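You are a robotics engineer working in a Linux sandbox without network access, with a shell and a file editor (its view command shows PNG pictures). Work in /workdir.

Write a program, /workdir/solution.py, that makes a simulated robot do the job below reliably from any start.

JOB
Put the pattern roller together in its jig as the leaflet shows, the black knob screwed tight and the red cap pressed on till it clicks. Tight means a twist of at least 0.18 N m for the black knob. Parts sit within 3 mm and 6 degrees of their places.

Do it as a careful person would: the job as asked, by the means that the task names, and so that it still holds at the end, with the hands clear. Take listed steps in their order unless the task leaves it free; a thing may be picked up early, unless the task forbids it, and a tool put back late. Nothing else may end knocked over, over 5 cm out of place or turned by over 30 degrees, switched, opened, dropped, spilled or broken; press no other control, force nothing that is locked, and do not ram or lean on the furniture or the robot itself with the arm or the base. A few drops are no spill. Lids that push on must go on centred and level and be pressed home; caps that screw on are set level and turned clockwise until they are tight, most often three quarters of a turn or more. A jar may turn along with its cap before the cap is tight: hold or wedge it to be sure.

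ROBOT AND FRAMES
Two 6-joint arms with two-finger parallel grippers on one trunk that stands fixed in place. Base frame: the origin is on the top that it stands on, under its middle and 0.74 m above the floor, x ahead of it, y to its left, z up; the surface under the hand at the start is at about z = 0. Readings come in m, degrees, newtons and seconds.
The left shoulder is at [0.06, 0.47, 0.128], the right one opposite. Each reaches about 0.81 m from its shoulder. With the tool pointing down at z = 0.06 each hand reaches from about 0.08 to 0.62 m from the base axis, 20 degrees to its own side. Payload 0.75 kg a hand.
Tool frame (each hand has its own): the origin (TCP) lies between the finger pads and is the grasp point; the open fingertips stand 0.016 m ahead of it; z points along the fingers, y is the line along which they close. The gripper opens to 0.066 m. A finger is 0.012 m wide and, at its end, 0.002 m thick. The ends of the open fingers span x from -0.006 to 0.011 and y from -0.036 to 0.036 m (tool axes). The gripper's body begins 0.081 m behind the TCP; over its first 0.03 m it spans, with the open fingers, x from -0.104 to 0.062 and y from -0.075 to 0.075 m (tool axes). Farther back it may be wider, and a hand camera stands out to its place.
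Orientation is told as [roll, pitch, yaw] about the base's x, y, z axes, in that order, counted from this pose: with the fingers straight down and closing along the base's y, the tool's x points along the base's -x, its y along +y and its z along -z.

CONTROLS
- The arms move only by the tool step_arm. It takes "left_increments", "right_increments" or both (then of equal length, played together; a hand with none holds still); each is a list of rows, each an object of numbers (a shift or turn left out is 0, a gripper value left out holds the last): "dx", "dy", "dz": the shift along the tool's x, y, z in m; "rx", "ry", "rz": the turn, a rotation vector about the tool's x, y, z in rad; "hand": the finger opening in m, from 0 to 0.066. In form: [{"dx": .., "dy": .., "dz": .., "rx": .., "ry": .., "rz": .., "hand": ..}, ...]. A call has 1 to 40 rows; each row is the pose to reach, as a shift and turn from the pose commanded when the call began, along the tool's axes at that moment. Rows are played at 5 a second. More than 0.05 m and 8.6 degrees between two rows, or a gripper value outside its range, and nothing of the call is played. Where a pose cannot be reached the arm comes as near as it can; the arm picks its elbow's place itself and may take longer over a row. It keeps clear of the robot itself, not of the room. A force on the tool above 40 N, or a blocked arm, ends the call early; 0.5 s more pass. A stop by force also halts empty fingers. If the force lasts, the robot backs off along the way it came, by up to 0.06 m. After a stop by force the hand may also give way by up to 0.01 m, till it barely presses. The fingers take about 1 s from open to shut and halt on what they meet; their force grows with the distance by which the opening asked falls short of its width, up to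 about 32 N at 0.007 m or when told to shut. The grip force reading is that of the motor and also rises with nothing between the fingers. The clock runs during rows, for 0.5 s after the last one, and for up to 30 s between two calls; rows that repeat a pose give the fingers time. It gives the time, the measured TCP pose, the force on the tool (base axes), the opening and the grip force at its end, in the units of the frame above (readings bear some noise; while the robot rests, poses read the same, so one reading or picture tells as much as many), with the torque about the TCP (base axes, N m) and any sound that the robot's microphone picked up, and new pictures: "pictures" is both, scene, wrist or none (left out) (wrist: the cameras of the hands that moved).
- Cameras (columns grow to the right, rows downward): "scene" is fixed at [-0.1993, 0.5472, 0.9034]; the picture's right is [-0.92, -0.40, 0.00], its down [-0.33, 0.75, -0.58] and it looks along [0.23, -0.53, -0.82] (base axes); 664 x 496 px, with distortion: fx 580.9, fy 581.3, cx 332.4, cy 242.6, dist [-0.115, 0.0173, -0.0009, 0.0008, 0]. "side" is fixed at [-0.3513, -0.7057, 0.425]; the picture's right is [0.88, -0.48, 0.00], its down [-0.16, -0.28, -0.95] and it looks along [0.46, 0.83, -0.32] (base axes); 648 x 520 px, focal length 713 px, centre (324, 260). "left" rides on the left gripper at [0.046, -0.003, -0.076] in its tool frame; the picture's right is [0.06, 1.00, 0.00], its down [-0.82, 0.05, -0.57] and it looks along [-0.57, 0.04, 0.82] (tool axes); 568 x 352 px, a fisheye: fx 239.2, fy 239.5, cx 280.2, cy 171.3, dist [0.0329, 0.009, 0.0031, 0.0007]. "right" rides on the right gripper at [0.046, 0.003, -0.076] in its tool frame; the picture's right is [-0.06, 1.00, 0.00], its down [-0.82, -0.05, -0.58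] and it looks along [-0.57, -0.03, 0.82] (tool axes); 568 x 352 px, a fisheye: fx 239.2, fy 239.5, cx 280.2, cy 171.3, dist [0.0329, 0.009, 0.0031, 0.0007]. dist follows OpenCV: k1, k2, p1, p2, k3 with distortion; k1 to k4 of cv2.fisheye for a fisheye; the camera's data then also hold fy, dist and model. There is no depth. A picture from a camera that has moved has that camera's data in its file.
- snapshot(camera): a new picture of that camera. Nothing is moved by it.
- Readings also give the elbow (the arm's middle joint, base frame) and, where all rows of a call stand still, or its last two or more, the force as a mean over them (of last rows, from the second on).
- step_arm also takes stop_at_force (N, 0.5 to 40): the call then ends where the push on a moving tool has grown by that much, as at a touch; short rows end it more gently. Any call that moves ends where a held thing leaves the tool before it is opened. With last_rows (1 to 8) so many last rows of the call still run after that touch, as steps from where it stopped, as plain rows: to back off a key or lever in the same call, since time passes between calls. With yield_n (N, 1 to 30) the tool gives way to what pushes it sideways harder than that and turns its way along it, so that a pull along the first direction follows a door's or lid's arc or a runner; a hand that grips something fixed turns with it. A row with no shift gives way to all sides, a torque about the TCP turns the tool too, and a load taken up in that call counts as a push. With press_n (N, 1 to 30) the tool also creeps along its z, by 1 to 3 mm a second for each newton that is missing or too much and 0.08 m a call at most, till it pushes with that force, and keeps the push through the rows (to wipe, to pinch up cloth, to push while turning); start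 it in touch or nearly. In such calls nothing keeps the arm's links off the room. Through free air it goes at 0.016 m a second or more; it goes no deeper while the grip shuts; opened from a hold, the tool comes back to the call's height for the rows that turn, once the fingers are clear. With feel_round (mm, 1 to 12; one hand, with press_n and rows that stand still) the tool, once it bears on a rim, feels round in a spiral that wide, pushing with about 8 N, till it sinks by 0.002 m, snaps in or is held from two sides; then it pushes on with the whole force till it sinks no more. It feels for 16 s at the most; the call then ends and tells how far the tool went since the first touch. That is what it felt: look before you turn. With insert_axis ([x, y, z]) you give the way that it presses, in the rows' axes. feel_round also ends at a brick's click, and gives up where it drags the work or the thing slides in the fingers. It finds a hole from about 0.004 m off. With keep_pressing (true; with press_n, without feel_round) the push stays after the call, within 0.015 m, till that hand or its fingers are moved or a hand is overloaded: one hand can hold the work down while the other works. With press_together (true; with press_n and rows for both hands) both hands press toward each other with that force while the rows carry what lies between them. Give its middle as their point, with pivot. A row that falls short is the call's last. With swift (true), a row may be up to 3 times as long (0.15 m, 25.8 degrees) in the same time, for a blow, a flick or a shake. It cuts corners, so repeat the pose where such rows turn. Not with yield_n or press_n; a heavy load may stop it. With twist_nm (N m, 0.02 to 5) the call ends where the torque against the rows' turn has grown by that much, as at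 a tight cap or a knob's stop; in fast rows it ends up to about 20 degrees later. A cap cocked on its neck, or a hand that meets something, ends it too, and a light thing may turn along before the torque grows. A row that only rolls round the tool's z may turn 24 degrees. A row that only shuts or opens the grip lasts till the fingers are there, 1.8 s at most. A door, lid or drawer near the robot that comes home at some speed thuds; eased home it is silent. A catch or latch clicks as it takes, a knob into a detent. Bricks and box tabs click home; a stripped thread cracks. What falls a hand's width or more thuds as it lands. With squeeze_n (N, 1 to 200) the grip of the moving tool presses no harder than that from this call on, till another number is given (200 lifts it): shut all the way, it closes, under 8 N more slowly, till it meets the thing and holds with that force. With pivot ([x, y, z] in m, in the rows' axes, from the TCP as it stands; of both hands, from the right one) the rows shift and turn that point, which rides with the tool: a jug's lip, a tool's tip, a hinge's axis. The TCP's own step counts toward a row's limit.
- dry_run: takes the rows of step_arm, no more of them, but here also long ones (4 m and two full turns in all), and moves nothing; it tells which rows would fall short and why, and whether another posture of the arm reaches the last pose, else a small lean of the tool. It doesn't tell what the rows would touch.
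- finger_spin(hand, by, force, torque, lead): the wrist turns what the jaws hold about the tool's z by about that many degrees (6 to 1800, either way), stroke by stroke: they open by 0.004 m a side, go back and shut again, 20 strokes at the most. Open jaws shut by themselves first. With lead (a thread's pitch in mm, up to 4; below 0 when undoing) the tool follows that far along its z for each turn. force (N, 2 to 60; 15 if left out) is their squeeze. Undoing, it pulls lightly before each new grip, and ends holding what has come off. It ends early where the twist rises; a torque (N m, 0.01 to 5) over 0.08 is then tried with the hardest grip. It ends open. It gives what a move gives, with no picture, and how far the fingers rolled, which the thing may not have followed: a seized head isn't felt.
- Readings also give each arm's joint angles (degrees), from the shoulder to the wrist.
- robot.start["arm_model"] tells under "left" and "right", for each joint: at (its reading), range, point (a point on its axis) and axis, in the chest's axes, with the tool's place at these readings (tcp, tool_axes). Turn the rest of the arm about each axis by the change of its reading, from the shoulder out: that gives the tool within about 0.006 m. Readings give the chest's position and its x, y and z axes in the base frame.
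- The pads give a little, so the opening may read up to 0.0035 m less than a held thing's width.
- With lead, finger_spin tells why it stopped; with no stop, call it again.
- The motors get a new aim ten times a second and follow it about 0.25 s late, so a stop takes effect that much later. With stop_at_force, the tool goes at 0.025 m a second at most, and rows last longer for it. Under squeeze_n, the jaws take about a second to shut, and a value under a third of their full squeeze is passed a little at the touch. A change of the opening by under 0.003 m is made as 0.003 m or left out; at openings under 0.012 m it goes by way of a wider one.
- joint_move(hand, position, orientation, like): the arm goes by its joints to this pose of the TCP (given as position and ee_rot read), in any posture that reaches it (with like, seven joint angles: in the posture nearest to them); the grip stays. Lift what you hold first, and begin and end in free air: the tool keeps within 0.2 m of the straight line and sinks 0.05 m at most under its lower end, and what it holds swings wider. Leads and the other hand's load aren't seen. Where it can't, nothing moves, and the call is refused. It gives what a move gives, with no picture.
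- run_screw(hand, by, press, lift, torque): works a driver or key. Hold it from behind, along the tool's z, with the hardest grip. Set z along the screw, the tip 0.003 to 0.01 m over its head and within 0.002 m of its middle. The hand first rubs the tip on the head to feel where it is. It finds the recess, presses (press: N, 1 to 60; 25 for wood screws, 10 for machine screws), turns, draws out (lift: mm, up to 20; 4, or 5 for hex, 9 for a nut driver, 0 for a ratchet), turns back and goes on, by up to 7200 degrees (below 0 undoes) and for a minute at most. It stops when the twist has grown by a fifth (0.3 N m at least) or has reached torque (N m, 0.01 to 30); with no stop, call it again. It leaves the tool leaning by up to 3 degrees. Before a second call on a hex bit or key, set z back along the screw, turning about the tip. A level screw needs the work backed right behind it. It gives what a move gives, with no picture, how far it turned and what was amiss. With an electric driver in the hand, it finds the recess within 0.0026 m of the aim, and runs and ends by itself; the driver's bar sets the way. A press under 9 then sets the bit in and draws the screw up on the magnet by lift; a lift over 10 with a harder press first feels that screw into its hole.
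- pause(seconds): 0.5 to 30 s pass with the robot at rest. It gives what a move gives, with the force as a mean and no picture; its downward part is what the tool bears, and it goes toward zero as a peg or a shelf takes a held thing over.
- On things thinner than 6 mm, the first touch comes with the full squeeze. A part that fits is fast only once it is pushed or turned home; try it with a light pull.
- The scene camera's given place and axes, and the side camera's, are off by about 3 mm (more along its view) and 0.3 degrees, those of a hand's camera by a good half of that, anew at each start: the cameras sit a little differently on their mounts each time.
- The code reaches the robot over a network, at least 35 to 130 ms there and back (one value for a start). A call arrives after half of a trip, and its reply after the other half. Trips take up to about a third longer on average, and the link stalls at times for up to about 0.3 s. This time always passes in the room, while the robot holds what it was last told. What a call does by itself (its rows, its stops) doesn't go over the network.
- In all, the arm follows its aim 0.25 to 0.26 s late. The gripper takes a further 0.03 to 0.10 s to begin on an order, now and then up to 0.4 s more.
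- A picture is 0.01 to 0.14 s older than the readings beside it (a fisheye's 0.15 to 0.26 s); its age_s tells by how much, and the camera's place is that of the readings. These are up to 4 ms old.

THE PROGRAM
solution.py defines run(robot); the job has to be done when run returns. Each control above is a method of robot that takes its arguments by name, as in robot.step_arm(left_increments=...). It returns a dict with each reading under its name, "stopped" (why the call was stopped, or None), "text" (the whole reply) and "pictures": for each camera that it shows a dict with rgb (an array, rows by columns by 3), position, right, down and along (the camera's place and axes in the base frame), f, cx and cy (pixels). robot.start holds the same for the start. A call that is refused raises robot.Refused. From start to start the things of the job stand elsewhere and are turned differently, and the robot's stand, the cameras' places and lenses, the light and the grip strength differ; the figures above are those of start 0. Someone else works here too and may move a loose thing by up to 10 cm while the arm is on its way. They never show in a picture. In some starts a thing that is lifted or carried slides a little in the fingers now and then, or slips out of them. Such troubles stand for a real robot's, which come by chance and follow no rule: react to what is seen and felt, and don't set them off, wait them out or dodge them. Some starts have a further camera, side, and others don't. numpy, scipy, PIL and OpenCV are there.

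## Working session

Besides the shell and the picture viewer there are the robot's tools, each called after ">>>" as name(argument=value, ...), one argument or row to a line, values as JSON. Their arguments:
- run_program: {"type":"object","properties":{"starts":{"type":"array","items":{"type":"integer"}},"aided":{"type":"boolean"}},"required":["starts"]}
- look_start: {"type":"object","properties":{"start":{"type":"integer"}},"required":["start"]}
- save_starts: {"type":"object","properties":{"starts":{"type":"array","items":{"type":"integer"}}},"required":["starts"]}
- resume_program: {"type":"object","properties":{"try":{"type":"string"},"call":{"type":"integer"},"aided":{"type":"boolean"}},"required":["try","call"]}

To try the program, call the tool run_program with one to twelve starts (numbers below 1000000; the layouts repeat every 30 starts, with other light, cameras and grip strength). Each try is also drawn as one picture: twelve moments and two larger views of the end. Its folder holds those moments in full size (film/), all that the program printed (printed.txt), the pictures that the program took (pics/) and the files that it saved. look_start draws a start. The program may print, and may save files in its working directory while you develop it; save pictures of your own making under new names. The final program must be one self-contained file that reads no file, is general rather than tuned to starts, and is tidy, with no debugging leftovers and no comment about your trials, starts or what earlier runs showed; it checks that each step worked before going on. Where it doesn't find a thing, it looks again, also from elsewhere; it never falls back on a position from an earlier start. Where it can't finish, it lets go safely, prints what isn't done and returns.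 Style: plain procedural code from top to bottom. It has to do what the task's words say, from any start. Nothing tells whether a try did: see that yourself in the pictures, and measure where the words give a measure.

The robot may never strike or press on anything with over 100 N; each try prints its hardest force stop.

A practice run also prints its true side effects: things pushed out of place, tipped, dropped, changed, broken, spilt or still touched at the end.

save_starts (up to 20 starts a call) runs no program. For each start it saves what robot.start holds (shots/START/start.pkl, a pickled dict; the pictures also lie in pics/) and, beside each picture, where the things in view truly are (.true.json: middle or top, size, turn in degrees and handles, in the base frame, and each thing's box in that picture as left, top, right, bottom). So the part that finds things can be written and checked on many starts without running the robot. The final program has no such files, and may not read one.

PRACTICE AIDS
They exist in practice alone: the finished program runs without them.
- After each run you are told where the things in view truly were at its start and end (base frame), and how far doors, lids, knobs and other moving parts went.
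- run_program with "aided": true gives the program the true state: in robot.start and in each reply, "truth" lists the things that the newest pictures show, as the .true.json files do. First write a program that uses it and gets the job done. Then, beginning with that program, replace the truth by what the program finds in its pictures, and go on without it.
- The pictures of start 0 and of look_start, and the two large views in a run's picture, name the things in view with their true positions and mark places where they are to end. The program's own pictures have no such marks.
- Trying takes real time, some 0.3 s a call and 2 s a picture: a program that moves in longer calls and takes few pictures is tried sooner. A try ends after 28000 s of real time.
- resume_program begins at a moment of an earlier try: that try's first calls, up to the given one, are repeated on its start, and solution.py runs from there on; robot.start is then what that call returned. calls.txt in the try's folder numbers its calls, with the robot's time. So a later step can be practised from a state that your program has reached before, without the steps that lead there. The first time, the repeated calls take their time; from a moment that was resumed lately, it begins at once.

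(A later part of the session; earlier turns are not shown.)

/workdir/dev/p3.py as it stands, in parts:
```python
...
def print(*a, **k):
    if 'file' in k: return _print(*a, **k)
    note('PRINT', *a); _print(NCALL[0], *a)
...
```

>>> run_program(
  starts=[133,134,135,136,137,138,139,140,141,142,143,144],
)

```text
start 133: the program ran to its end; ended at 871 s after 438 calls; force stops 0; side effects: none; picture: runs/036_start133/film.png
truly, at the start (base frame, m): blue wave ring middle [0.148, 0.214, 0.015], turned -87.0 degrees; orange diamond ring middle [0.048, 0.293, 0.015], turned -75.0 degrees; teal bubble ring middle [0.143, 0.299, 0.015], turned -63.0 degrees; red zigzag ring middle [0.053, 0.208, 0.015], turned -51.0 degrees; brass collar middle [0.067, 0.355, 0.012], turned 93.0 degrees; brass collar middle [0.117, 0.358, 0.012], turned 93.0 degrees; square core middle [0.139, -0.152, 0.036], turned -99.0 degrees; ink roller middle [0.128, -0.216, 0.044], turned -99.0 degrees; wooden grip middle [0.118, -0.28, 0.044], turned -99.0 degrees; side plate middle [0.006, -0.196, 0.019], turned -99.0 degrees; black knob middle [0.063, -0.246, 0.017], turned 81.0 degrees; red axle cap middle [0.076, -0.167, 0.016], turned 81.0 degrees; pattern roller leaflet middle [0.419, 0.051, 0.133], turned -93.0 degrees; roller frame middle [0.125, 0.03, 0.072], turned -90.0 degrees; roller jig middle [0.125, 0.03, 0.015], turned -90.0 degrees; ring board middle [0.094, 0.274, 0.004], turned -87.0 degrees
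truly, at the end (base frame, m): blue wave ring middle [0.127, 0.083, 0.045], turned -90.0 degrees; orange diamond ring middle [0.127, 0.083, 0.059], turned -90.0 degrees; teal bubble ring middle [0.127, 0.083, 0.073], turned -90.0 degrees; red zigzag ring middle [0.127, 0.083, 0.087], turned -90.0 degrees; brass collar middle [0.127, 0.083, 0.098], turned 88.0 degrees; square core middle [0.127, 0.083, 0.066], turned -90.0 degrees; ink roller middle [0.126, 0.042, 0.067], turned -98.0 degrees; wooden grip middle [0.125, -0.032, 0.067], turned -99.0 degrees; side plate middle [0.127, 0.026, 0.106], turned -91.0 degrees; black knob middle [0.125, -0.033, 0.118], turned 33.0 degrees; red axle cap middle [0.127, 0.082, 0.117], turned 80.0 degrees; large blue pan middle [0.197, -0.432, 0.008], turned -88.0 degrees; ring board middle [0.095, 0.273, 0.004], turned -87.0 degrees; large pink pan middle [0.27, -0.432, 0.008], turned -84.0 degrees; large red pan middle [0.197, -0.492, 0.008], turned -94.0 degrees; large black pan middle [0.27, -0.492, 0.008], turned -87.0 degrees
The roller is put together.

start 134: the program ran to its end; ended at 841 s after 430 calls; force stops 0; side effects: none; picture: runs/036_start134/film.png
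truly, at the start (base frame, m): blue wave ring middle [0.152, 0.21, 0.015], turned -89.0 degrees; orange diamond ring middle [0.055, 0.292, 0.015], turned -77.0 degrees; teal bubble ring middle [0.15, 0.295, 0.015], turned -65.0 degrees; red zigzag ring middle [0.057, 0.207, 0.015], turned -53.0 degrees; brass collar middle [0.076, 0.354, 0.012], turned 91.0 degrees; brass collar middle [0.126, 0.355, 0.012], turned 91.0 degrees; square core middle [0.141, -0.142, 0.036], turned -89.0 degrees; ink roller middle [0.142, -0.207, 0.044], turned -89.0 degrees; wooden grip middle [0.144, -0.272, 0.044], turned -89.0 degrees; side plate middle [0.018, -0.21, 0.019], turned -89.0 degrees; black knob middle [0.083, -0.248, 0.017], turned 91.0 degrees; red axle cap middle [0.081, -0.168, 0.016], turned 91.0 degrees; pattern roller leaflet middle [0.381, 0.064, 0.133], turned -100.0 degrees; roller frame middle [0.125, 0.03, 0.072], turned -90.0 degrees; roller jig middle [0.125, 0.03, 0.015], turned -90.0 degrees; ring board middle [0.1, 0.271, 0.004], turned -89.0 degrees
truly, at the end (base frame, m): blue wave ring middle [0.126, 0.084, 0.045], turned -91.0 degrees; orange diamond ring middle [0.126, 0.084, 0.059], turned -91.0 degrees; teal bubble ring middle [0.127, 0.084, 0.073], turned -91.0 degrees; red zigzag ring middle [0.127, 0.084, 0.087], turned -91.0 degrees; brass collar middle [0.126, 0.084, 0.098], turned 80.0 degrees; brass collar middle [0.126, 0.084, 0.035], turned 83.0 degrees; square core middle [0.126, 0.084, 0.066], turned -91.0 degrees; ink roller middle [0.125, 0.044, 0.067], turned -90.0 degrees; wooden grip middle [0.125, -0.03, 0.067], turned -90.0 degrees; side plate middle [0.126, 0.028, 0.106], turned -91.0 degrees; black knob middle [0.125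, -0.031, 0.118], turned 58.0 degrees; red axle cap middle [0.126, 0.084, 0.117], turned 89.0 degrees; ring board middle [0.1, 0.271, 0.004], turned -89.0 degrees; large blue pan middle [0.197, -0.432, 0.008], turned -88.0 degrees; large pink pan middle [0.27, -0.432, 0.008], turned -84.0 degrees; roller parts board middle [0.08, -0.21, 0.011], turned -89.0 degrees
The roller is put together.

start 135: the program ran to its end; ended at 828 s after 415 calls; force stops 0; side effects: none; picture: runs/036_start135/film.png
truly, at the start (base frame, m): blue wave ring middle [0.151, 0.213, 0.015], turned -92.0 degrees; orange diamond ring middle [0.059, 0.301, 0.015], turned -80.0 degrees; teal bubble ring middle [0.154, 0.298, 0.015], turned -68.0 degrees; red zigzag ring middle [0.056, 0.216, 0.015], turned -56.0 degrees; brass collar middle [0.083, 0.361, 0.012], turned 88.0 degrees; brass collar middle [0.133, 0.36, 0.012], turned 88.0 degrees; square core middle [0.126, -0.14, 0.036], turned -84.0 degrees; ink roller middle [0.132, -0.205, 0.044], turned -84.0 degrees; wooden grip middle [0.139, -0.27, 0.044], turned -84.0 degrees; side plate middle [0.009, -0.218, 0.019], turned -84.0 degrees; black knob middle [0.077, -0.251, 0.017], turned 96.0 degrees; red axle cap middle [0.069, -0.171, 0.016], turned 96.0 degrees; pattern roller leaflet middle [0.43, -0.014, 0.133], turned -102.0 degrees; roller frame middle [0.125, 0.03, 0.072], turned -90.0 degrees; roller jig middle [0.125, 0.03, 0.015], turned -90.0 degrees; ring board middle [0.103, 0.277, 0.004], turned -92.0 degrees
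truly, at the end (base frame, m): blue wave ring middle [0.125, 0.084, 0.045], turned -90.0 degrees; orange diamond ring middle [0.126, 0.084, 0.059], turned -90.0 degrees; teal bubble ring middle [0.126, 0.084, 0.073], turned -90.0 degrees; red zigzag ring middle [0.126, 0.084, 0.087], turned -90.0 degrees; brass collar middle [0.125, 0.084, 0.098], turned 73.0 degrees; brass collar middle [0.126, 0.084, 0.035], turned 78.0 degrees; square core middle [0.126, 0.084, 0.066], turned -90.0 degrees; ink roller middle [0.126, 0.045, 0.067], turned -86.0 degrees; wooden grip middle [0.125, -0.03, 0.067], turned -90.0 degrees; side plate middle [0.126, 0.028, 0.106], turned -91.0 degrees; black knob middle [0.125, -0.03, 0.118], turned 62.0 degrees; red axle cap middle [0.126, 0.085, 0.117], turned 97.0 degrees; large blue pan middle [0.197, -0.432, 0.008], turned -88.0 degrees; ring board middle [0.103, 0.277, 0.004], turned -92.0 degrees; large pink pan middle [0.27, -0.432, 0.008], turned -84.0 degrees; large red pan middle [0.197, -0.492, 0.008], turned -94.0 degrees
red ring: it is not where it was seen
The roller is put together.

start 136: the program ran to its end; ended at 885 s after 446 calls; force stops 0; side effects: none; picture: runs/036_start136/film.png
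truly, at the start (base frame, m): blue wave ring middle [0.147, 0.207, 0.015], turned -90.0 degrees; orange diamond ring middle [0.052, 0.292, 0.015], turned -78.0 degrees; teal bubble ring middle [0.147, 0.292, 0.015], turned -66.0 degrees; red zigzag ring middle [0.052, 0.207, 0.015], turned -54.0 degrees; brass collar middle [0.075, 0.353, 0.012], turned 90.0 degrees; brass collar middle [0.125, 0.353, 0.012], turned 90.0 degrees; square core middle [0.132, -0.135, 0.036], turned -76.0 degrees; ink roller middle [0.147, -0.198, 0.044], turned -76.0 degrees; wooden grip middle [0.162, -0.261, 0.044], turned -76.0 degrees; side plate middle [0.027, -0.227, 0.019], turned -76.0 degrees; black knob middle [0.098, -0.251, 0.017], turned 104.0 degrees; red axle cap middle [0.079, -0.173, 0.016], turned 104.0 degrees; pattern roller leaflet middle [0.431, 0.038, 0.133], turned -110.0 degrees; roller frame middle [0.125, 0.03, 0.072], turned -90.0 degrees; roller jig middle [0.125, 0.03, 0.015], turned -90.0 degrees; ring board middle [0.097, 0.27, 0.004], turned -90.0 degrees
truly, at the end (base frame, m): blue wave ring middle [0.125, 0.087, 0.045], turned -90.0 degrees; orange diamond ring middle [0.125, 0.087, 0.059], turned -90.0 degrees; teal bubble ring middle [0.125, 0.087, 0.073], turned -90.0 degrees; red zigzag ring middle [0.125, 0.087, 0.087], turned -90.0 degrees; brass collar middle [0.125, 0.087, 0.098], turned 83.0 degrees; brass collar middle [0.125, 0.086, 0.035], turned 84.0 degrees; square core middle [0.125, 0.087, 0.066], turned -90.0 degrees; ink roller middle [0.125, 0.047, 0.067], turned -78.0 degrees; wooden grip middle [0.125, -0.028, 0.067], turned -73.0 degrees; side plate middle [0.126, 0.03, 0.106], turned -90.0 degrees; black knob middle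 [0.125, -0.028, 0.118], turned 71.0 degrees; red axle cap middle [0.125, 0.087, 0.117], turned 102.0 degrees; large blue pan middle [0.197, -0.432, 0.008], turned -88.0 degrees; ring board middle [0.097, 0.27, 0.004], turned -90.0 degrees; large pink pan middle [0.27, -0.432, 0.008], turned -84.0 degrees; roller parts board middle [0.086, -0.214, 0.011], turned -77.0 degrees
The roller is put together.

start 137: the program ran to its end; ended at 861 s after 426 calls; force stops 0; side effects: none; picture: runs/036_start137/film.png
truly, at the start (base frame, m): blue wave ring middle [0.148, 0.209, 0.015], turned -90.0 degrees; orange diamond ring middle [0.053, 0.294, 0.015], turned -78.0 degrees; teal bubble ring middle [0.148, 0.294, 0.015], turned -66.0 degrees; red zigzag ring middle [0.053, 0.209, 0.015], turned -54.0 degrees; brass collar middle [0.076, 0.355, 0.012], turned 90.0 degrees; brass collar middle [0.126, 0.355, 0.012], turned 90.0 degrees; square core middle [0.157, -0.138, 0.036], turned -91.0 degrees; ink roller middle [0.155, -0.203, 0.044], turned -91.0 degrees; wooden grip middle [0.154, -0.268, 0.044], turned -91.0 degrees; side plate middle [0.031, -0.2, 0.019], turned -91.0 degrees; black knob middle [0.094, -0.241, 0.017], turned 89.0 degrees; red axle cap middle [0.096, -0.161, 0.016], turned 89.0 degrees; pattern roller leaflet middle [0.379, 0.158, 0.133], turned -87.0 degrees; roller frame middle [0.125, 0.03, 0.072], turned -90.0 degrees; roller jig middle [0.125, 0.03, 0.015], turned -90.0 degrees; ring board middle [0.098, 0.272, 0.004], turned -90.0 degrees
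truly, at the end (base frame, m): blue wave ring middle [0.125, 0.088, 0.045], turned -89.0 degrees; orange diamond ring middle [0.125, 0.088, 0.059], turned -89.0 degrees; teal bubble ring middle [0.125, 0.088, 0.073], turned -90.0 degrees; red zigzag ring middle [0.125, 0.088, 0.087], turned -90.0 degrees; brass collar middle [0.125, 0.089, 0.098], turned 81.0 degrees; brass collar middle [0.125, 0.088, 0.035], turned 82.0 degrees; square core middle [0.125, 0.088, 0.066], turned -90.0 degrees; ink roller middle [0.125, 0.048, 0.067], turned -91.0 degrees; wooden grip middle [0.125, -0.027, 0.067], turned -91.0 degrees; side plate middle [0.125, 0.032, 0.106], turned -91.0 degrees; black knob middle [0.125, -0.027, 0.118], turned 45.0 degrees; red axle cap middle [0.125, 0.088, 0.117], turned 88.0 degrees; large blue pan middle [0.197, -0.432, 0.008], turned -88.0 degrees; ring board middle [0.098, 0.272, 0.004], turned -90.0 degrees; large pink pan middle [0.27, -0.432, 0.008], turned -84.0 degrees; roller parts board middle [0.093, -0.202, 0.011], turned -91.0 degrees
The roller is put together.

start 138: the program ran to its end; ended at 873 s after 441 calls; force stops 0; side effects: none; picture: runs/036_start138/film.png
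truly, at the start (base frame, m): blue wave ring middle [0.143, 0.205, 0.015], turned -92.0 degrees; orange diamond ring middle [0.051, 0.294, 0.015], turned -80.0 degrees; teal bubble ring middle [0.146, 0.29, 0.015], turned -68.0 degrees; red zigzag ring middle [0.048, 0.209, 0.015], turned -56.0 degrees; brass collar middle [0.076, 0.354, 0.012], turned 88.0 degrees; brass collar middle [0.126, 0.352, 0.012], turned 88.0 degrees; square core middle [0.169, -0.154, 0.036], turned -103.0 degrees; ink roller middle [0.154, -0.217, 0.044], turned -103.0 degrees; wooden grip middle [0.139, -0.28, 0.044], turned -103.0 degrees; side plate middle [0.034, -0.188, 0.019], turned -103.0 degrees; black knob middle [0.087, -0.242, 0.017], turned 77.0 degrees; red axle cap middle [0.105, -0.164, 0.016], turned 77.0 degrees; pattern roller leaflet middle [0.406, 0.018, 0.133], turned -75.0 degrees; roller frame middle [0.125, 0.03, 0.072], turned -90.0 degrees; roller jig middle [0.125, 0.03, 0.015], turned -90.0 degrees; roller parts board middle [0.094, -0.202, 0.011], turned -103.0 degrees
truly, at the end (base frame, m): blue wave ring middle [0.125, 0.087, 0.045], turned -89.0 degrees; orange diamond ring middle [0.126, 0.087, 0.059], turned -89.0 degrees; teal bubble ring middle [0.126, 0.087, 0.073], turned -89.0 degrees; red zigzag ring middle [0.126, 0.087, 0.087], turned -89.0 degrees; brass collar middle [0.126, 0.087, 0.098], turned 82.0 degrees; brass collar middle [0.125, 0.087, 0.035], turned 83.0 degrees; square core middle [0.126, 0.087, 0.066], turned -89.0 degrees; ink roller middle [0.125, 0.047, 0.067], turned -102.0 degrees; wooden grip middle [0.125, -0.028, 0.067], turned -104.0 degrees; side plate middle [0.126, 0.03, 0.106], turned -90.0 degrees; black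 knob middle [0.125, -0.028, 0.118], turned 32.0 degrees; red axle cap middle [0.126, 0.087, 0.117], turned 78.0 degrees; large blue pan middle [0.197, -0.432, 0.008], turned -88.0 degrees; ring board middle [0.095, 0.27, 0.004], turned -92.0 degrees; large pink pan middle [0.27, -0.432, 0.008], turned -84.0 degrees; roller parts board middle [0.092, -0.204, 0.011], turned -104.0 degrees
The roller is put together.

start 139: the program ran to its end; ended at 814 s after 401 calls; force stops 0; side effects: none; picture: runs/036_start139/film.png
truly, at the start (base frame, m): blue wave ring middle [0.156, 0.208, 0.015], turned -98.0 degrees; orange diamond ring middle [0.073, 0.305, 0.015], turned -86.0 degrees; teal bubble ring middle [0.168, 0.292, 0.015], turned -74.0 degrees; red zigzag ring middle [0.062, 0.221, 0.015], turned -62.0 degrees; brass collar middle [0.104, 0.362, 0.012], turned 82.0 degrees; brass collar middle [0.154, 0.356, 0.012], turned 82.0 degrees; square core middle [0.137, -0.165, 0.036], turned -109.0 degrees; ink roller middle [0.115, -0.226, 0.044], turned -109.0 degrees; wooden grip middle [0.094, -0.288, 0.044], turned -109.0 degrees; side plate middle [-0.002, -0.186, 0.019], turned -109.0 degrees; black knob middle [0.045, -0.244, 0.017], turned 71.0 degrees; red axle cap middle [0.072, -0.169, 0.016], turned 71.0 degrees; pattern roller leaflet middle [0.404, 0.009, 0.133], turned -72.0 degrees; roller frame middle [0.125, 0.03, 0.072], turned -90.0 degrees; ring board middle [0.115, 0.277, 0.004], turned -98.0 degrees; roller jig middle [0.125, 0.03, 0.015], turned -90.0 degrees
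truly, at the end (base frame, m): blue wave ring middle [0.126, 0.085, 0.045], turned -91.0 degrees; orange diamond ring middle [0.126, 0.086, 0.059], turned -91.0 degrees; teal bubble ring middle [0.126, 0.086, 0.073], turned -91.0 degrees; red zigzag ring middle [0.126, 0.086, 0.087], turned -91.0 degrees; brass collar middle [0.126, 0.086, 0.098], turned 62.0 degrees; brass collar middle [0.126, 0.086, 0.035], turned 53.0 degrees; square core middle [0.126, 0.086, 0.066], turned -91.0 degrees; ink roller middle [0.126, 0.046, 0.067], turned -111.0 degrees; wooden grip middle [0.125, -0.029, 0.067], turned -111.0 degrees; side plate middle [0.125, 0.028, 0.106], turned -91.0 degrees; black knob middle [0.125, -0.029, 0.118], turned 36.0 degrees; red axle cap middle [0.126, 0.086, 0.117], turned 70.0 degrees; ring board middle [0.115, 0.277, 0.004], turned -98.0 degrees; large blue pan middle [0.197, -0.432, 0.008], turned -88.0 degrees; large pink pan middle [0.27, -0.432, 0.008], turned -84.0 degrees; large red pan middle [0.197, -0.492, 0.008], turned -94.0 degrees
collar: it is not where it was seen
The roller is put together.

start 140: the program ran to its end; ended at 864 s after 444 calls; force stops 0; side effects: none; picture: runs/036_start140/film.png
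truly, at the start (base frame, m): blue wave ring middle [0.15, 0.212, 0.015], turned -90.0 degrees; orange diamond ring middle [0.055, 0.297, 0.015], turned -78.0 degrees; teal bubble ring middle [0.15, 0.297, 0.015], turned -66.0 degrees; red zigzag ring middle [0.055, 0.212, 0.015], turned -54.0 degrees; brass collar middle [0.078, 0.358, 0.012], turned 90.0 degrees; brass collar middle [0.128, 0.358, 0.012], turned 90.0 degrees; square core middle [0.132, -0.124, 0.036], turned -87.0 degrees; ink roller middle [0.135, -0.189, 0.044], turned -87.0 degrees; wooden grip middle [0.138, -0.254, 0.044], turned -87.0 degrees; side plate middle [0.011, -0.195, 0.019], turned -87.0 degrees; black knob middle [0.077, -0.232, 0.017], turned 93.0 degrees; red axle cap middle [0.073, -0.152, 0.016], turned 93.0 degrees; pattern roller leaflet middle [0.391, -0.069, 0.133], turned -93.0 degrees; roller frame middle [0.125, 0.03, 0.072], turned -90.0 degrees; roller jig middle [0.125, 0.03, 0.015], turned -90.0 degrees; ring board middle [0.1, 0.275, 0.004], turned -90.0 degrees
truly, at the end (base frame, m): blue wave ring middle [0.126, 0.084, 0.045], turned -90.0 degrees; orange diamond ring middle [0.126, 0.085, 0.059], turned -90.0 degrees; teal bubble ring middle [0.125, 0.085, 0.073], turned -90.0 degrees; red zigzag ring middle [0.125, 0.085, 0.087], turned -91.0 degrees; brass collar middle [0.125, 0.085, 0.098], turned 78.0 degrees; brass collar middle [0.126, 0.085, 0.035], turned 80.0 degrees; square core middle [0.126, 0.085, 0.066], turned -91.0 degrees; ink roller middle [0.125, 0.045, 0.067], turned -87.0 degrees; wooden grip middle [0.124, -0.03, 0.067], turned -85.0 degrees; side plate middle [0.126, 0.028, 0.106], turned -91.0 degrees; black knob middle [0.124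, -0.03, 0.118], turned 47.0 degrees; red axle cap middle [0.125, 0.085, 0.117], turned 93.0 degrees; large blue pan middle [0.197, -0.432, 0.008], turned -88.0 degrees; ring board middle [0.1, 0.275, 0.004], turned -90.0 degrees; large pink pan middle [0.27, -0.432, 0.008], turned -84.0 degrees; large red pan middle [0.197, -0.492, 0.008], turned -94.0 degrees
The roller is put together.

start 141: the program ran to its end; ended at 852 s after 439 calls; force stops 0; side effects: none; picture: runs/036_start141/film.png
truly, at the start (base frame, m): blue wave ring middle [0.144, 0.211, 0.015], turned -91.0 degrees; orange diamond ring middle [0.051, 0.298, 0.015], turned -79.0 degrees; teal bubble ring middle [0.145, 0.296, 0.015], turned -67.0 degrees; red zigzag ring middle [0.049, 0.213, 0.015], turned -55.0 degrees; brass collar middle [0.075, 0.359, 0.012], turned 89.0 degrees; brass collar middle [0.125, 0.358, 0.012], turned 89.0 degrees; square core middle [0.128, -0.165, 0.036], turned -98.0 degrees; ink roller middle [0.119, -0.229, 0.044], turned -98.0 degrees; wooden grip middle [0.11, -0.293, 0.044], turned -98.0 degrees; side plate middle [-0.004, -0.212, 0.019], turned -98.0 degrees; black knob middle [0.054, -0.26, 0.017], turned 82.0 degrees; red axle cap middle [0.065, -0.181, 0.016], turned 82.0 degrees; pattern roller leaflet middle [0.414, 0.022, 0.133], turned -88.0 degrees; roller frame middle [0.125, 0.03, 0.072], turned -90.0 degrees; roller jig middle [0.125, 0.03, 0.015], turned -90.0 degrees; ring board middle [0.095, 0.275, 0.004], turned -91.0 degrees
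truly, at the end (base frame, m): blue wave ring middle [0.126, 0.087, 0.045], turned -89.0 degrees; orange diamond ring middle [0.126, 0.087, 0.059], turned -89.0 degrees; teal bubble ring middle [0.126, 0.087, 0.073], turned -89.0 degrees; red zigzag ring middle [0.126, 0.087, 0.087], turned -89.0 degrees; brass collar middle [0.126, 0.087, 0.098], turned 87.0 degrees; brass collar middle [0.126, 0.087, 0.035], turned 85.0 degrees; square core middle [0.126, 0.087, 0.066], turned -89.0 degrees; ink roller middle [0.125, 0.047, 0.067], turned -95.0 degrees; wooden grip middle [0.125, -0.028, 0.067], turned -96.0 degrees; side plate middle [0.126, 0.03, 0.106], turned -91.0 degrees; black knob middle [0.125, -0.028, 0.118], turned 38.0 degrees; red axle cap middle [0.126, 0.087, 0.117], turned 79.0 degrees; large blue pan middle [0.197, -0.432, 0.008], turned -88.0 degrees; ring board middle [0.095, 0.275, 0.004], turned -91.0 degrees; large pink pan middle [0.27, -0.432, 0.008], turned -84.0 degrees; large red pan middle [0.197, -0.492, 0.008], turned -94.0 degrees
The roller is put together.

start 142: the program ran to its end; ended at 892 s after 459 calls; force stops 0; side effects: none; picture: runs/036_start142/film.png
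truly, at the start (base frame, m): blue wave ring middle [0.15, 0.212, 0.015], turned -90.0 degrees; orange diamond ring middle [0.055, 0.297, 0.015], turned -78.0 degrees; teal bubble ring middle [0.15, 0.297, 0.015], turned -66.0 degrees; red zigzag ring middle [0.055, 0.212, 0.015], turned -54.0 degrees; brass collar middle [0.078, 0.358, 0.012], turned 90.0 degrees; brass collar middle [0.128, 0.358, 0.012], turned 90.0 degrees; square core middle [0.133, -0.143, 0.036], turned -95.0 degrees; ink roller middle [0.128, -0.208, 0.044], turned -95.0 degrees; wooden grip middle [0.122, -0.273, 0.044], turned -95.0 degrees; side plate middle [0.004, -0.198, 0.019], turned -95.0 degrees; black knob middle [0.065, -0.243, 0.017], turned 85.0 degrees; red axle cap middle [0.071, -0.163, 0.016], turned 85.0 degrees; pattern roller leaflet middle [0.431, 0.023, 0.133], turned -89.0 degrees; roller frame middle [0.125, 0.03, 0.072], turned -90.0 degrees; roller jig middle [0.125, 0.03, 0.015], turned -90.0 degrees; ring board middle [0.1, 0.275, 0.004], turned -90.0 degrees
truly, at the end (base frame, m): blue wave ring middle [0.126, 0.085, 0.045], turned -91.0 degrees; orange diamond ring middle [0.125, 0.085, 0.059], turned -91.0 degrees; teal bubble ring middle [0.125, 0.085, 0.073], turned -91.0 degrees; red zigzag ring middle [0.125, 0.085, 0.087], turned -91.0 degrees; brass collar middle [0.125, 0.085, 0.098], turned 82.0 degrees; brass collar middle [0.125, 0.084, 0.035], turned 83.0 degrees; square core middle [0.125, 0.085, 0.066], turned -91.0 degrees; ink roller middle [0.125, 0.044, 0.067], turned -95.0 degrees; wooden grip middle [0.123, -0.03, 0.067], turned -92.0 degrees; side plate middle [0.124, 0.028, 0.106], turned -91.0 degrees; black knob middle [0.124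, -0.031, 0.118], turned 59.0 degrees; red axle cap middle [0.125, 0.084, 0.117], turned 84.0 degrees; large blue pan middle [0.197, -0.432, 0.008], turned -88.0 degrees; ring board middle [0.1, 0.275, 0.004], turned -90.0 degrees; large pink pan middle [0.27, -0.432, 0.008], turned -84.0 degrees; large red pan middle [0.197, -0.492, 0.008], turned -94.0 degrees
The roller is put together.

start 143: the program ran to its end; ended at 818 s after 429 calls; force stops 0; side effects: none; picture: runs/036_start143/film.png
truly, at the start (base frame, m): blue wave ring middle [0.155, 0.214, 0.015], turned -86.0 degrees; orange diamond ring middle [0.054, 0.291, 0.015], turned -74.0 degrees; teal bubble ring middle [0.149, 0.299, 0.015], turned -62.0 degrees; red zigzag ring middle [0.061, 0.207, 0.015], turned -50.0 degrees; brass collar middle [0.072, 0.354, 0.012], turned 94.0 degrees; brass collar middle [0.122, 0.358, 0.012], turned 94.0 degrees; square core middle [0.104, -0.125, 0.036], turned -76.0 degrees; ink roller middle [0.12, -0.188, 0.044], turned -76.0 degrees; wooden grip middle [0.136, -0.251, 0.044], turned -76.0 degrees; side plate middle [0.0, -0.218, 0.019], turned -76.0 degrees; black knob middle [0.071, -0.242, 0.017], turned 104.0 degrees; red axle cap middle [0.052, -0.164, 0.016], turned 104.0 degrees; pattern roller leaflet middle [0.416, 0.022, 0.133], turned -88.0 degrees; roller frame middle [0.125, 0.03, 0.072], turned -90.0 degrees; roller jig middle [0.125, 0.03, 0.015], turned -90.0 degrees; ring board middle [0.101, 0.273, 0.004], turned -86.0 degrees
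truly, at the end (base frame, m): blue wave ring middle [0.126, 0.085, 0.045], turned -90.0 degrees; orange diamond ring middle [0.126, 0.084, 0.059], turned -91.0 degrees; teal bubble ring middle [0.127, 0.085, 0.073], turned -91.0 degrees; red zigzag ring middle [0.127, 0.085, 0.087], turned -91.0 degrees; brass collar middle [0.126, 0.085, 0.098], turned 89.0 degrees; brass collar middle [0.126, 0.085, 0.035], turned 88.0 degrees; square core middle [0.126, 0.085, 0.066], turned -91.0 degrees; ink roller middle [0.126, 0.045, 0.067], turned -77.0 degrees; wooden grip middle [0.125, -0.03, 0.067], turned -77.0 degrees; side plate middle [0.126, 0.028, 0.106], turned -91.0 degrees; black knob middle [0.125, -0.03, 0.118], turned 75.0 degrees; red axle cap middle [0.126, 0.085, 0.117], turned 102.0 degrees; large blue pan middle [0.197, -0.432, 0.008], turned -88.0 degrees; ring board middle [0.101, 0.273, 0.004], turned -86.0 degrees; large pink pan middle [0.27, -0.432, 0.008], turned -84.0 degrees; large red pan middle [0.197, -0.492, 0.008], turned -94.0 degrees
The roller is put together.

start 144: the program ran to its end; ended at 941 s after 465 calls; force stops 0; side effects: none; picture: runs/036_start144/film.png
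truly, at the start (base frame, m): blue wave ring middle [0.148, 0.213, 0.015], turned -88.0 degrees; orange diamond ring middle [0.049, 0.295, 0.015], turned -76.0 degrees; teal bubble ring middle [0.144, 0.298, 0.015], turned -64.0 degrees; red zigzag ring middle [0.053, 0.21, 0.015], turned -52.0 degrees; brass collar middle [0.07, 0.357, 0.012], turned 92.0 degrees; brass collar middle [0.12, 0.359, 0.012], turned 92.0 degrees; square core middle [0.146, -0.18, 0.036], turned -113.0 degrees; ink roller middle [0.121, -0.24, 0.044], turned -113.0 degrees; wooden grip middle [0.095, -0.299, 0.044], turned -113.0 degrees; side plate middle [0.007, -0.191, 0.019], turned -113.0 degrees; black knob middle [0.05, -0.253, 0.017], turned 67.0 degrees; red axle cap middle [0.081, -0.179, 0.016], turned 67.0 degrees; pattern roller leaflet middle [0.452, 0.096, 0.133], turned -99.0 degrees; roller frame middle [0.125, 0.03, 0.072], turned -90.0 degrees; roller jig middle [0.125, 0.03, 0.015], turned -90.0 degrees; ring board middle [0.095, 0.275, 0.004], turned -88.0 degrees
truly, at the end (base frame, m): blue wave ring middle [0.125, 0.086, 0.045], turned -90.0 degrees; orange diamond ring middle [0.126, 0.086, 0.059], turned -90.0 degrees; teal bubble ring middle [0.126, 0.086, 0.073], turned -91.0 degrees; red zigzag ring middle [0.126, 0.086, 0.087], turned -91.0 degrees; brass collar middle [0.125, 0.087, 0.098], turned 85.0 degrees; brass collar middle [0.126, 0.087, 0.035], turned 86.0 degrees; square core middle [0.126, 0.086, 0.066], turned -91.0 degrees; ink roller middle [0.125, 0.047, 0.067], turned -116.0 degrees; wooden grip middle [0.125, -0.028, 0.067], turned -116.0 degrees; side plate middle [0.126, 0.03, 0.106], turned -91.0 degrees; black knob middle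 [0.125, -0.028, 0.118], turned 38.0 degrees; red axle cap middle [0.126, 0.087, 0.117], turned 65.0 degrees; large blue pan middle [0.197, -0.432, 0.008], turned -88.0 degrees; ring board middle [0.095, 0.275, 0.004], turned -88.0 degrees; large pink pan middle [0.27, -0.432, 0.008], turned -84.0 degrees; large red pan middle [0.197, -0.492, 0.008], turned -94.0 degrees
orange ring: it is not where it was seen
The roller is put together.
```

```bash
cd /workdir && for s in 133 134 135 136 137 138 139 140 141 142 143 144; do echo "== $s: $(grep -c . runs/036_start$s/calls.txt) calls; heard: $(grep -o -i 'snap[a-z]*\|thud\|crack' runs/036_start$s/calls.txt | grep -v snapshot | sort | uniq -c | tr '\n' ' ')"; done; tail -32 runs/036_start133/calls.txt | cut -c1-220; cmp solution.py runs/036_start144/solution.py && echo identical
```

```text
== 133: 438 calls; heard: 
== 134: 430 calls; heard: 
== 135: 415 calls; heard: 
== 136: 446 calls; heard: 
== 137: 426 calls; heard: 
== 138: 441 calls; heard: 
== 139: 401 calls; heard: 
== 140: 444 calls; heard: 
== 141: 439 calls; heard: 
== 142: 459 calls; heard: 
== 143: 429 calls; heard: 
== 144: 465 calls; heard: 
407 801.9 s step_arm
408 802.9 s step_arm
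409 808.6 s step_arm
410 811.0 s step_arm
411 812.2 s step_arm
412 817.9 s step_arm
413 820.3 s step_arm
414 821.2 s step_arm
415 826.6 s step_arm
416 829.0 s step_arm
417 830.1 s step_arm
418 835.1 s step_arm
419 837.6 s step_arm
420 838.7 s step_arm
421 842.9 s step_arm
422 845.2 s step_arm
423 846.2 s step_arm
424 848.9 s step_arm
425 850.1 s step_arm
426 851.2 s step_arm
427 852.4 s step_arm
428 853.6 s step_arm
429 854.7 s step_arm
430 855.9 s step_arm
431 857.0 s step_arm
432 858.0 s step_arm
433 859.6 s step_arm
434 861.1 s step_arm
435 861.9 s joint_move
436 865.7 s step_arm
437 867.3 s step_arm
438 871.3 s step_arm
identical
```

View /workdir/runs/036_start133/film.png

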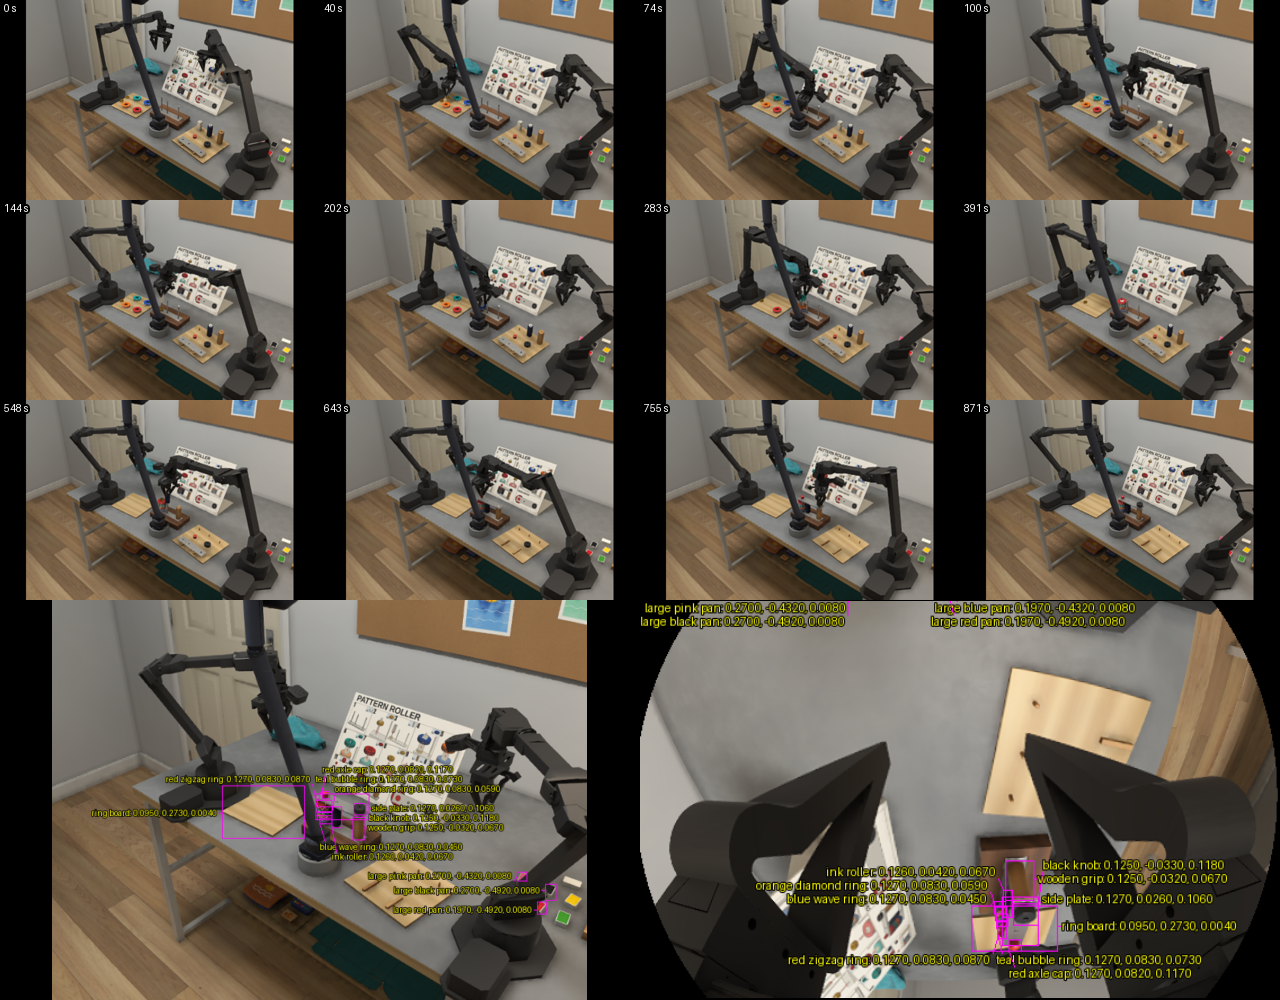

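```bash
cd /workdir && ls runs/036_start135/pics | head -8; cat > dev/seq.py <<'E'
import sys, glob, cv2, numpy as np, os
run, side, a, b = sys.argv[1], sys.argv[2], int(sys.argv[3]), int(sys.argv[4])
fs = sorted(f for f in glob.glob(f'runs/{run}/pics/*_{side}.png'))
ims = []
for f in fs[a:b]:
    im = cv2.resize(cv2.imread(f), None, fx=0.5, fy=0.5, interpolation=cv2.INTER_AREA)
    cv2.putText(im, os.path.basename(f)[:4], (4, 16), 0, 0.55, (0, 255, 255), 2)
    ims.append(im)
while len(ims) % 6: ims.append(np.zeros_like(ims[0]))
cv2.imwrite(sys.argv[5], np.vstack([np.hstack(ims[i:i + 6]) for i in range(0, len(ims), 6)]))
print(len(fs))
E
python dev/seq.py 036_start135 left 30 48 dev/s135.png; python dev/seq.py 036_start144 left 16 34 dev/s144.png; python dev/seq.py 036_start139 left 4 16 dev/s139.png
```

```text
000_left.json
000_left.png
000_right.json
000_right.png
000_scene.json
000_scene.png
000_side.json
000_side.png
54
60
51
```

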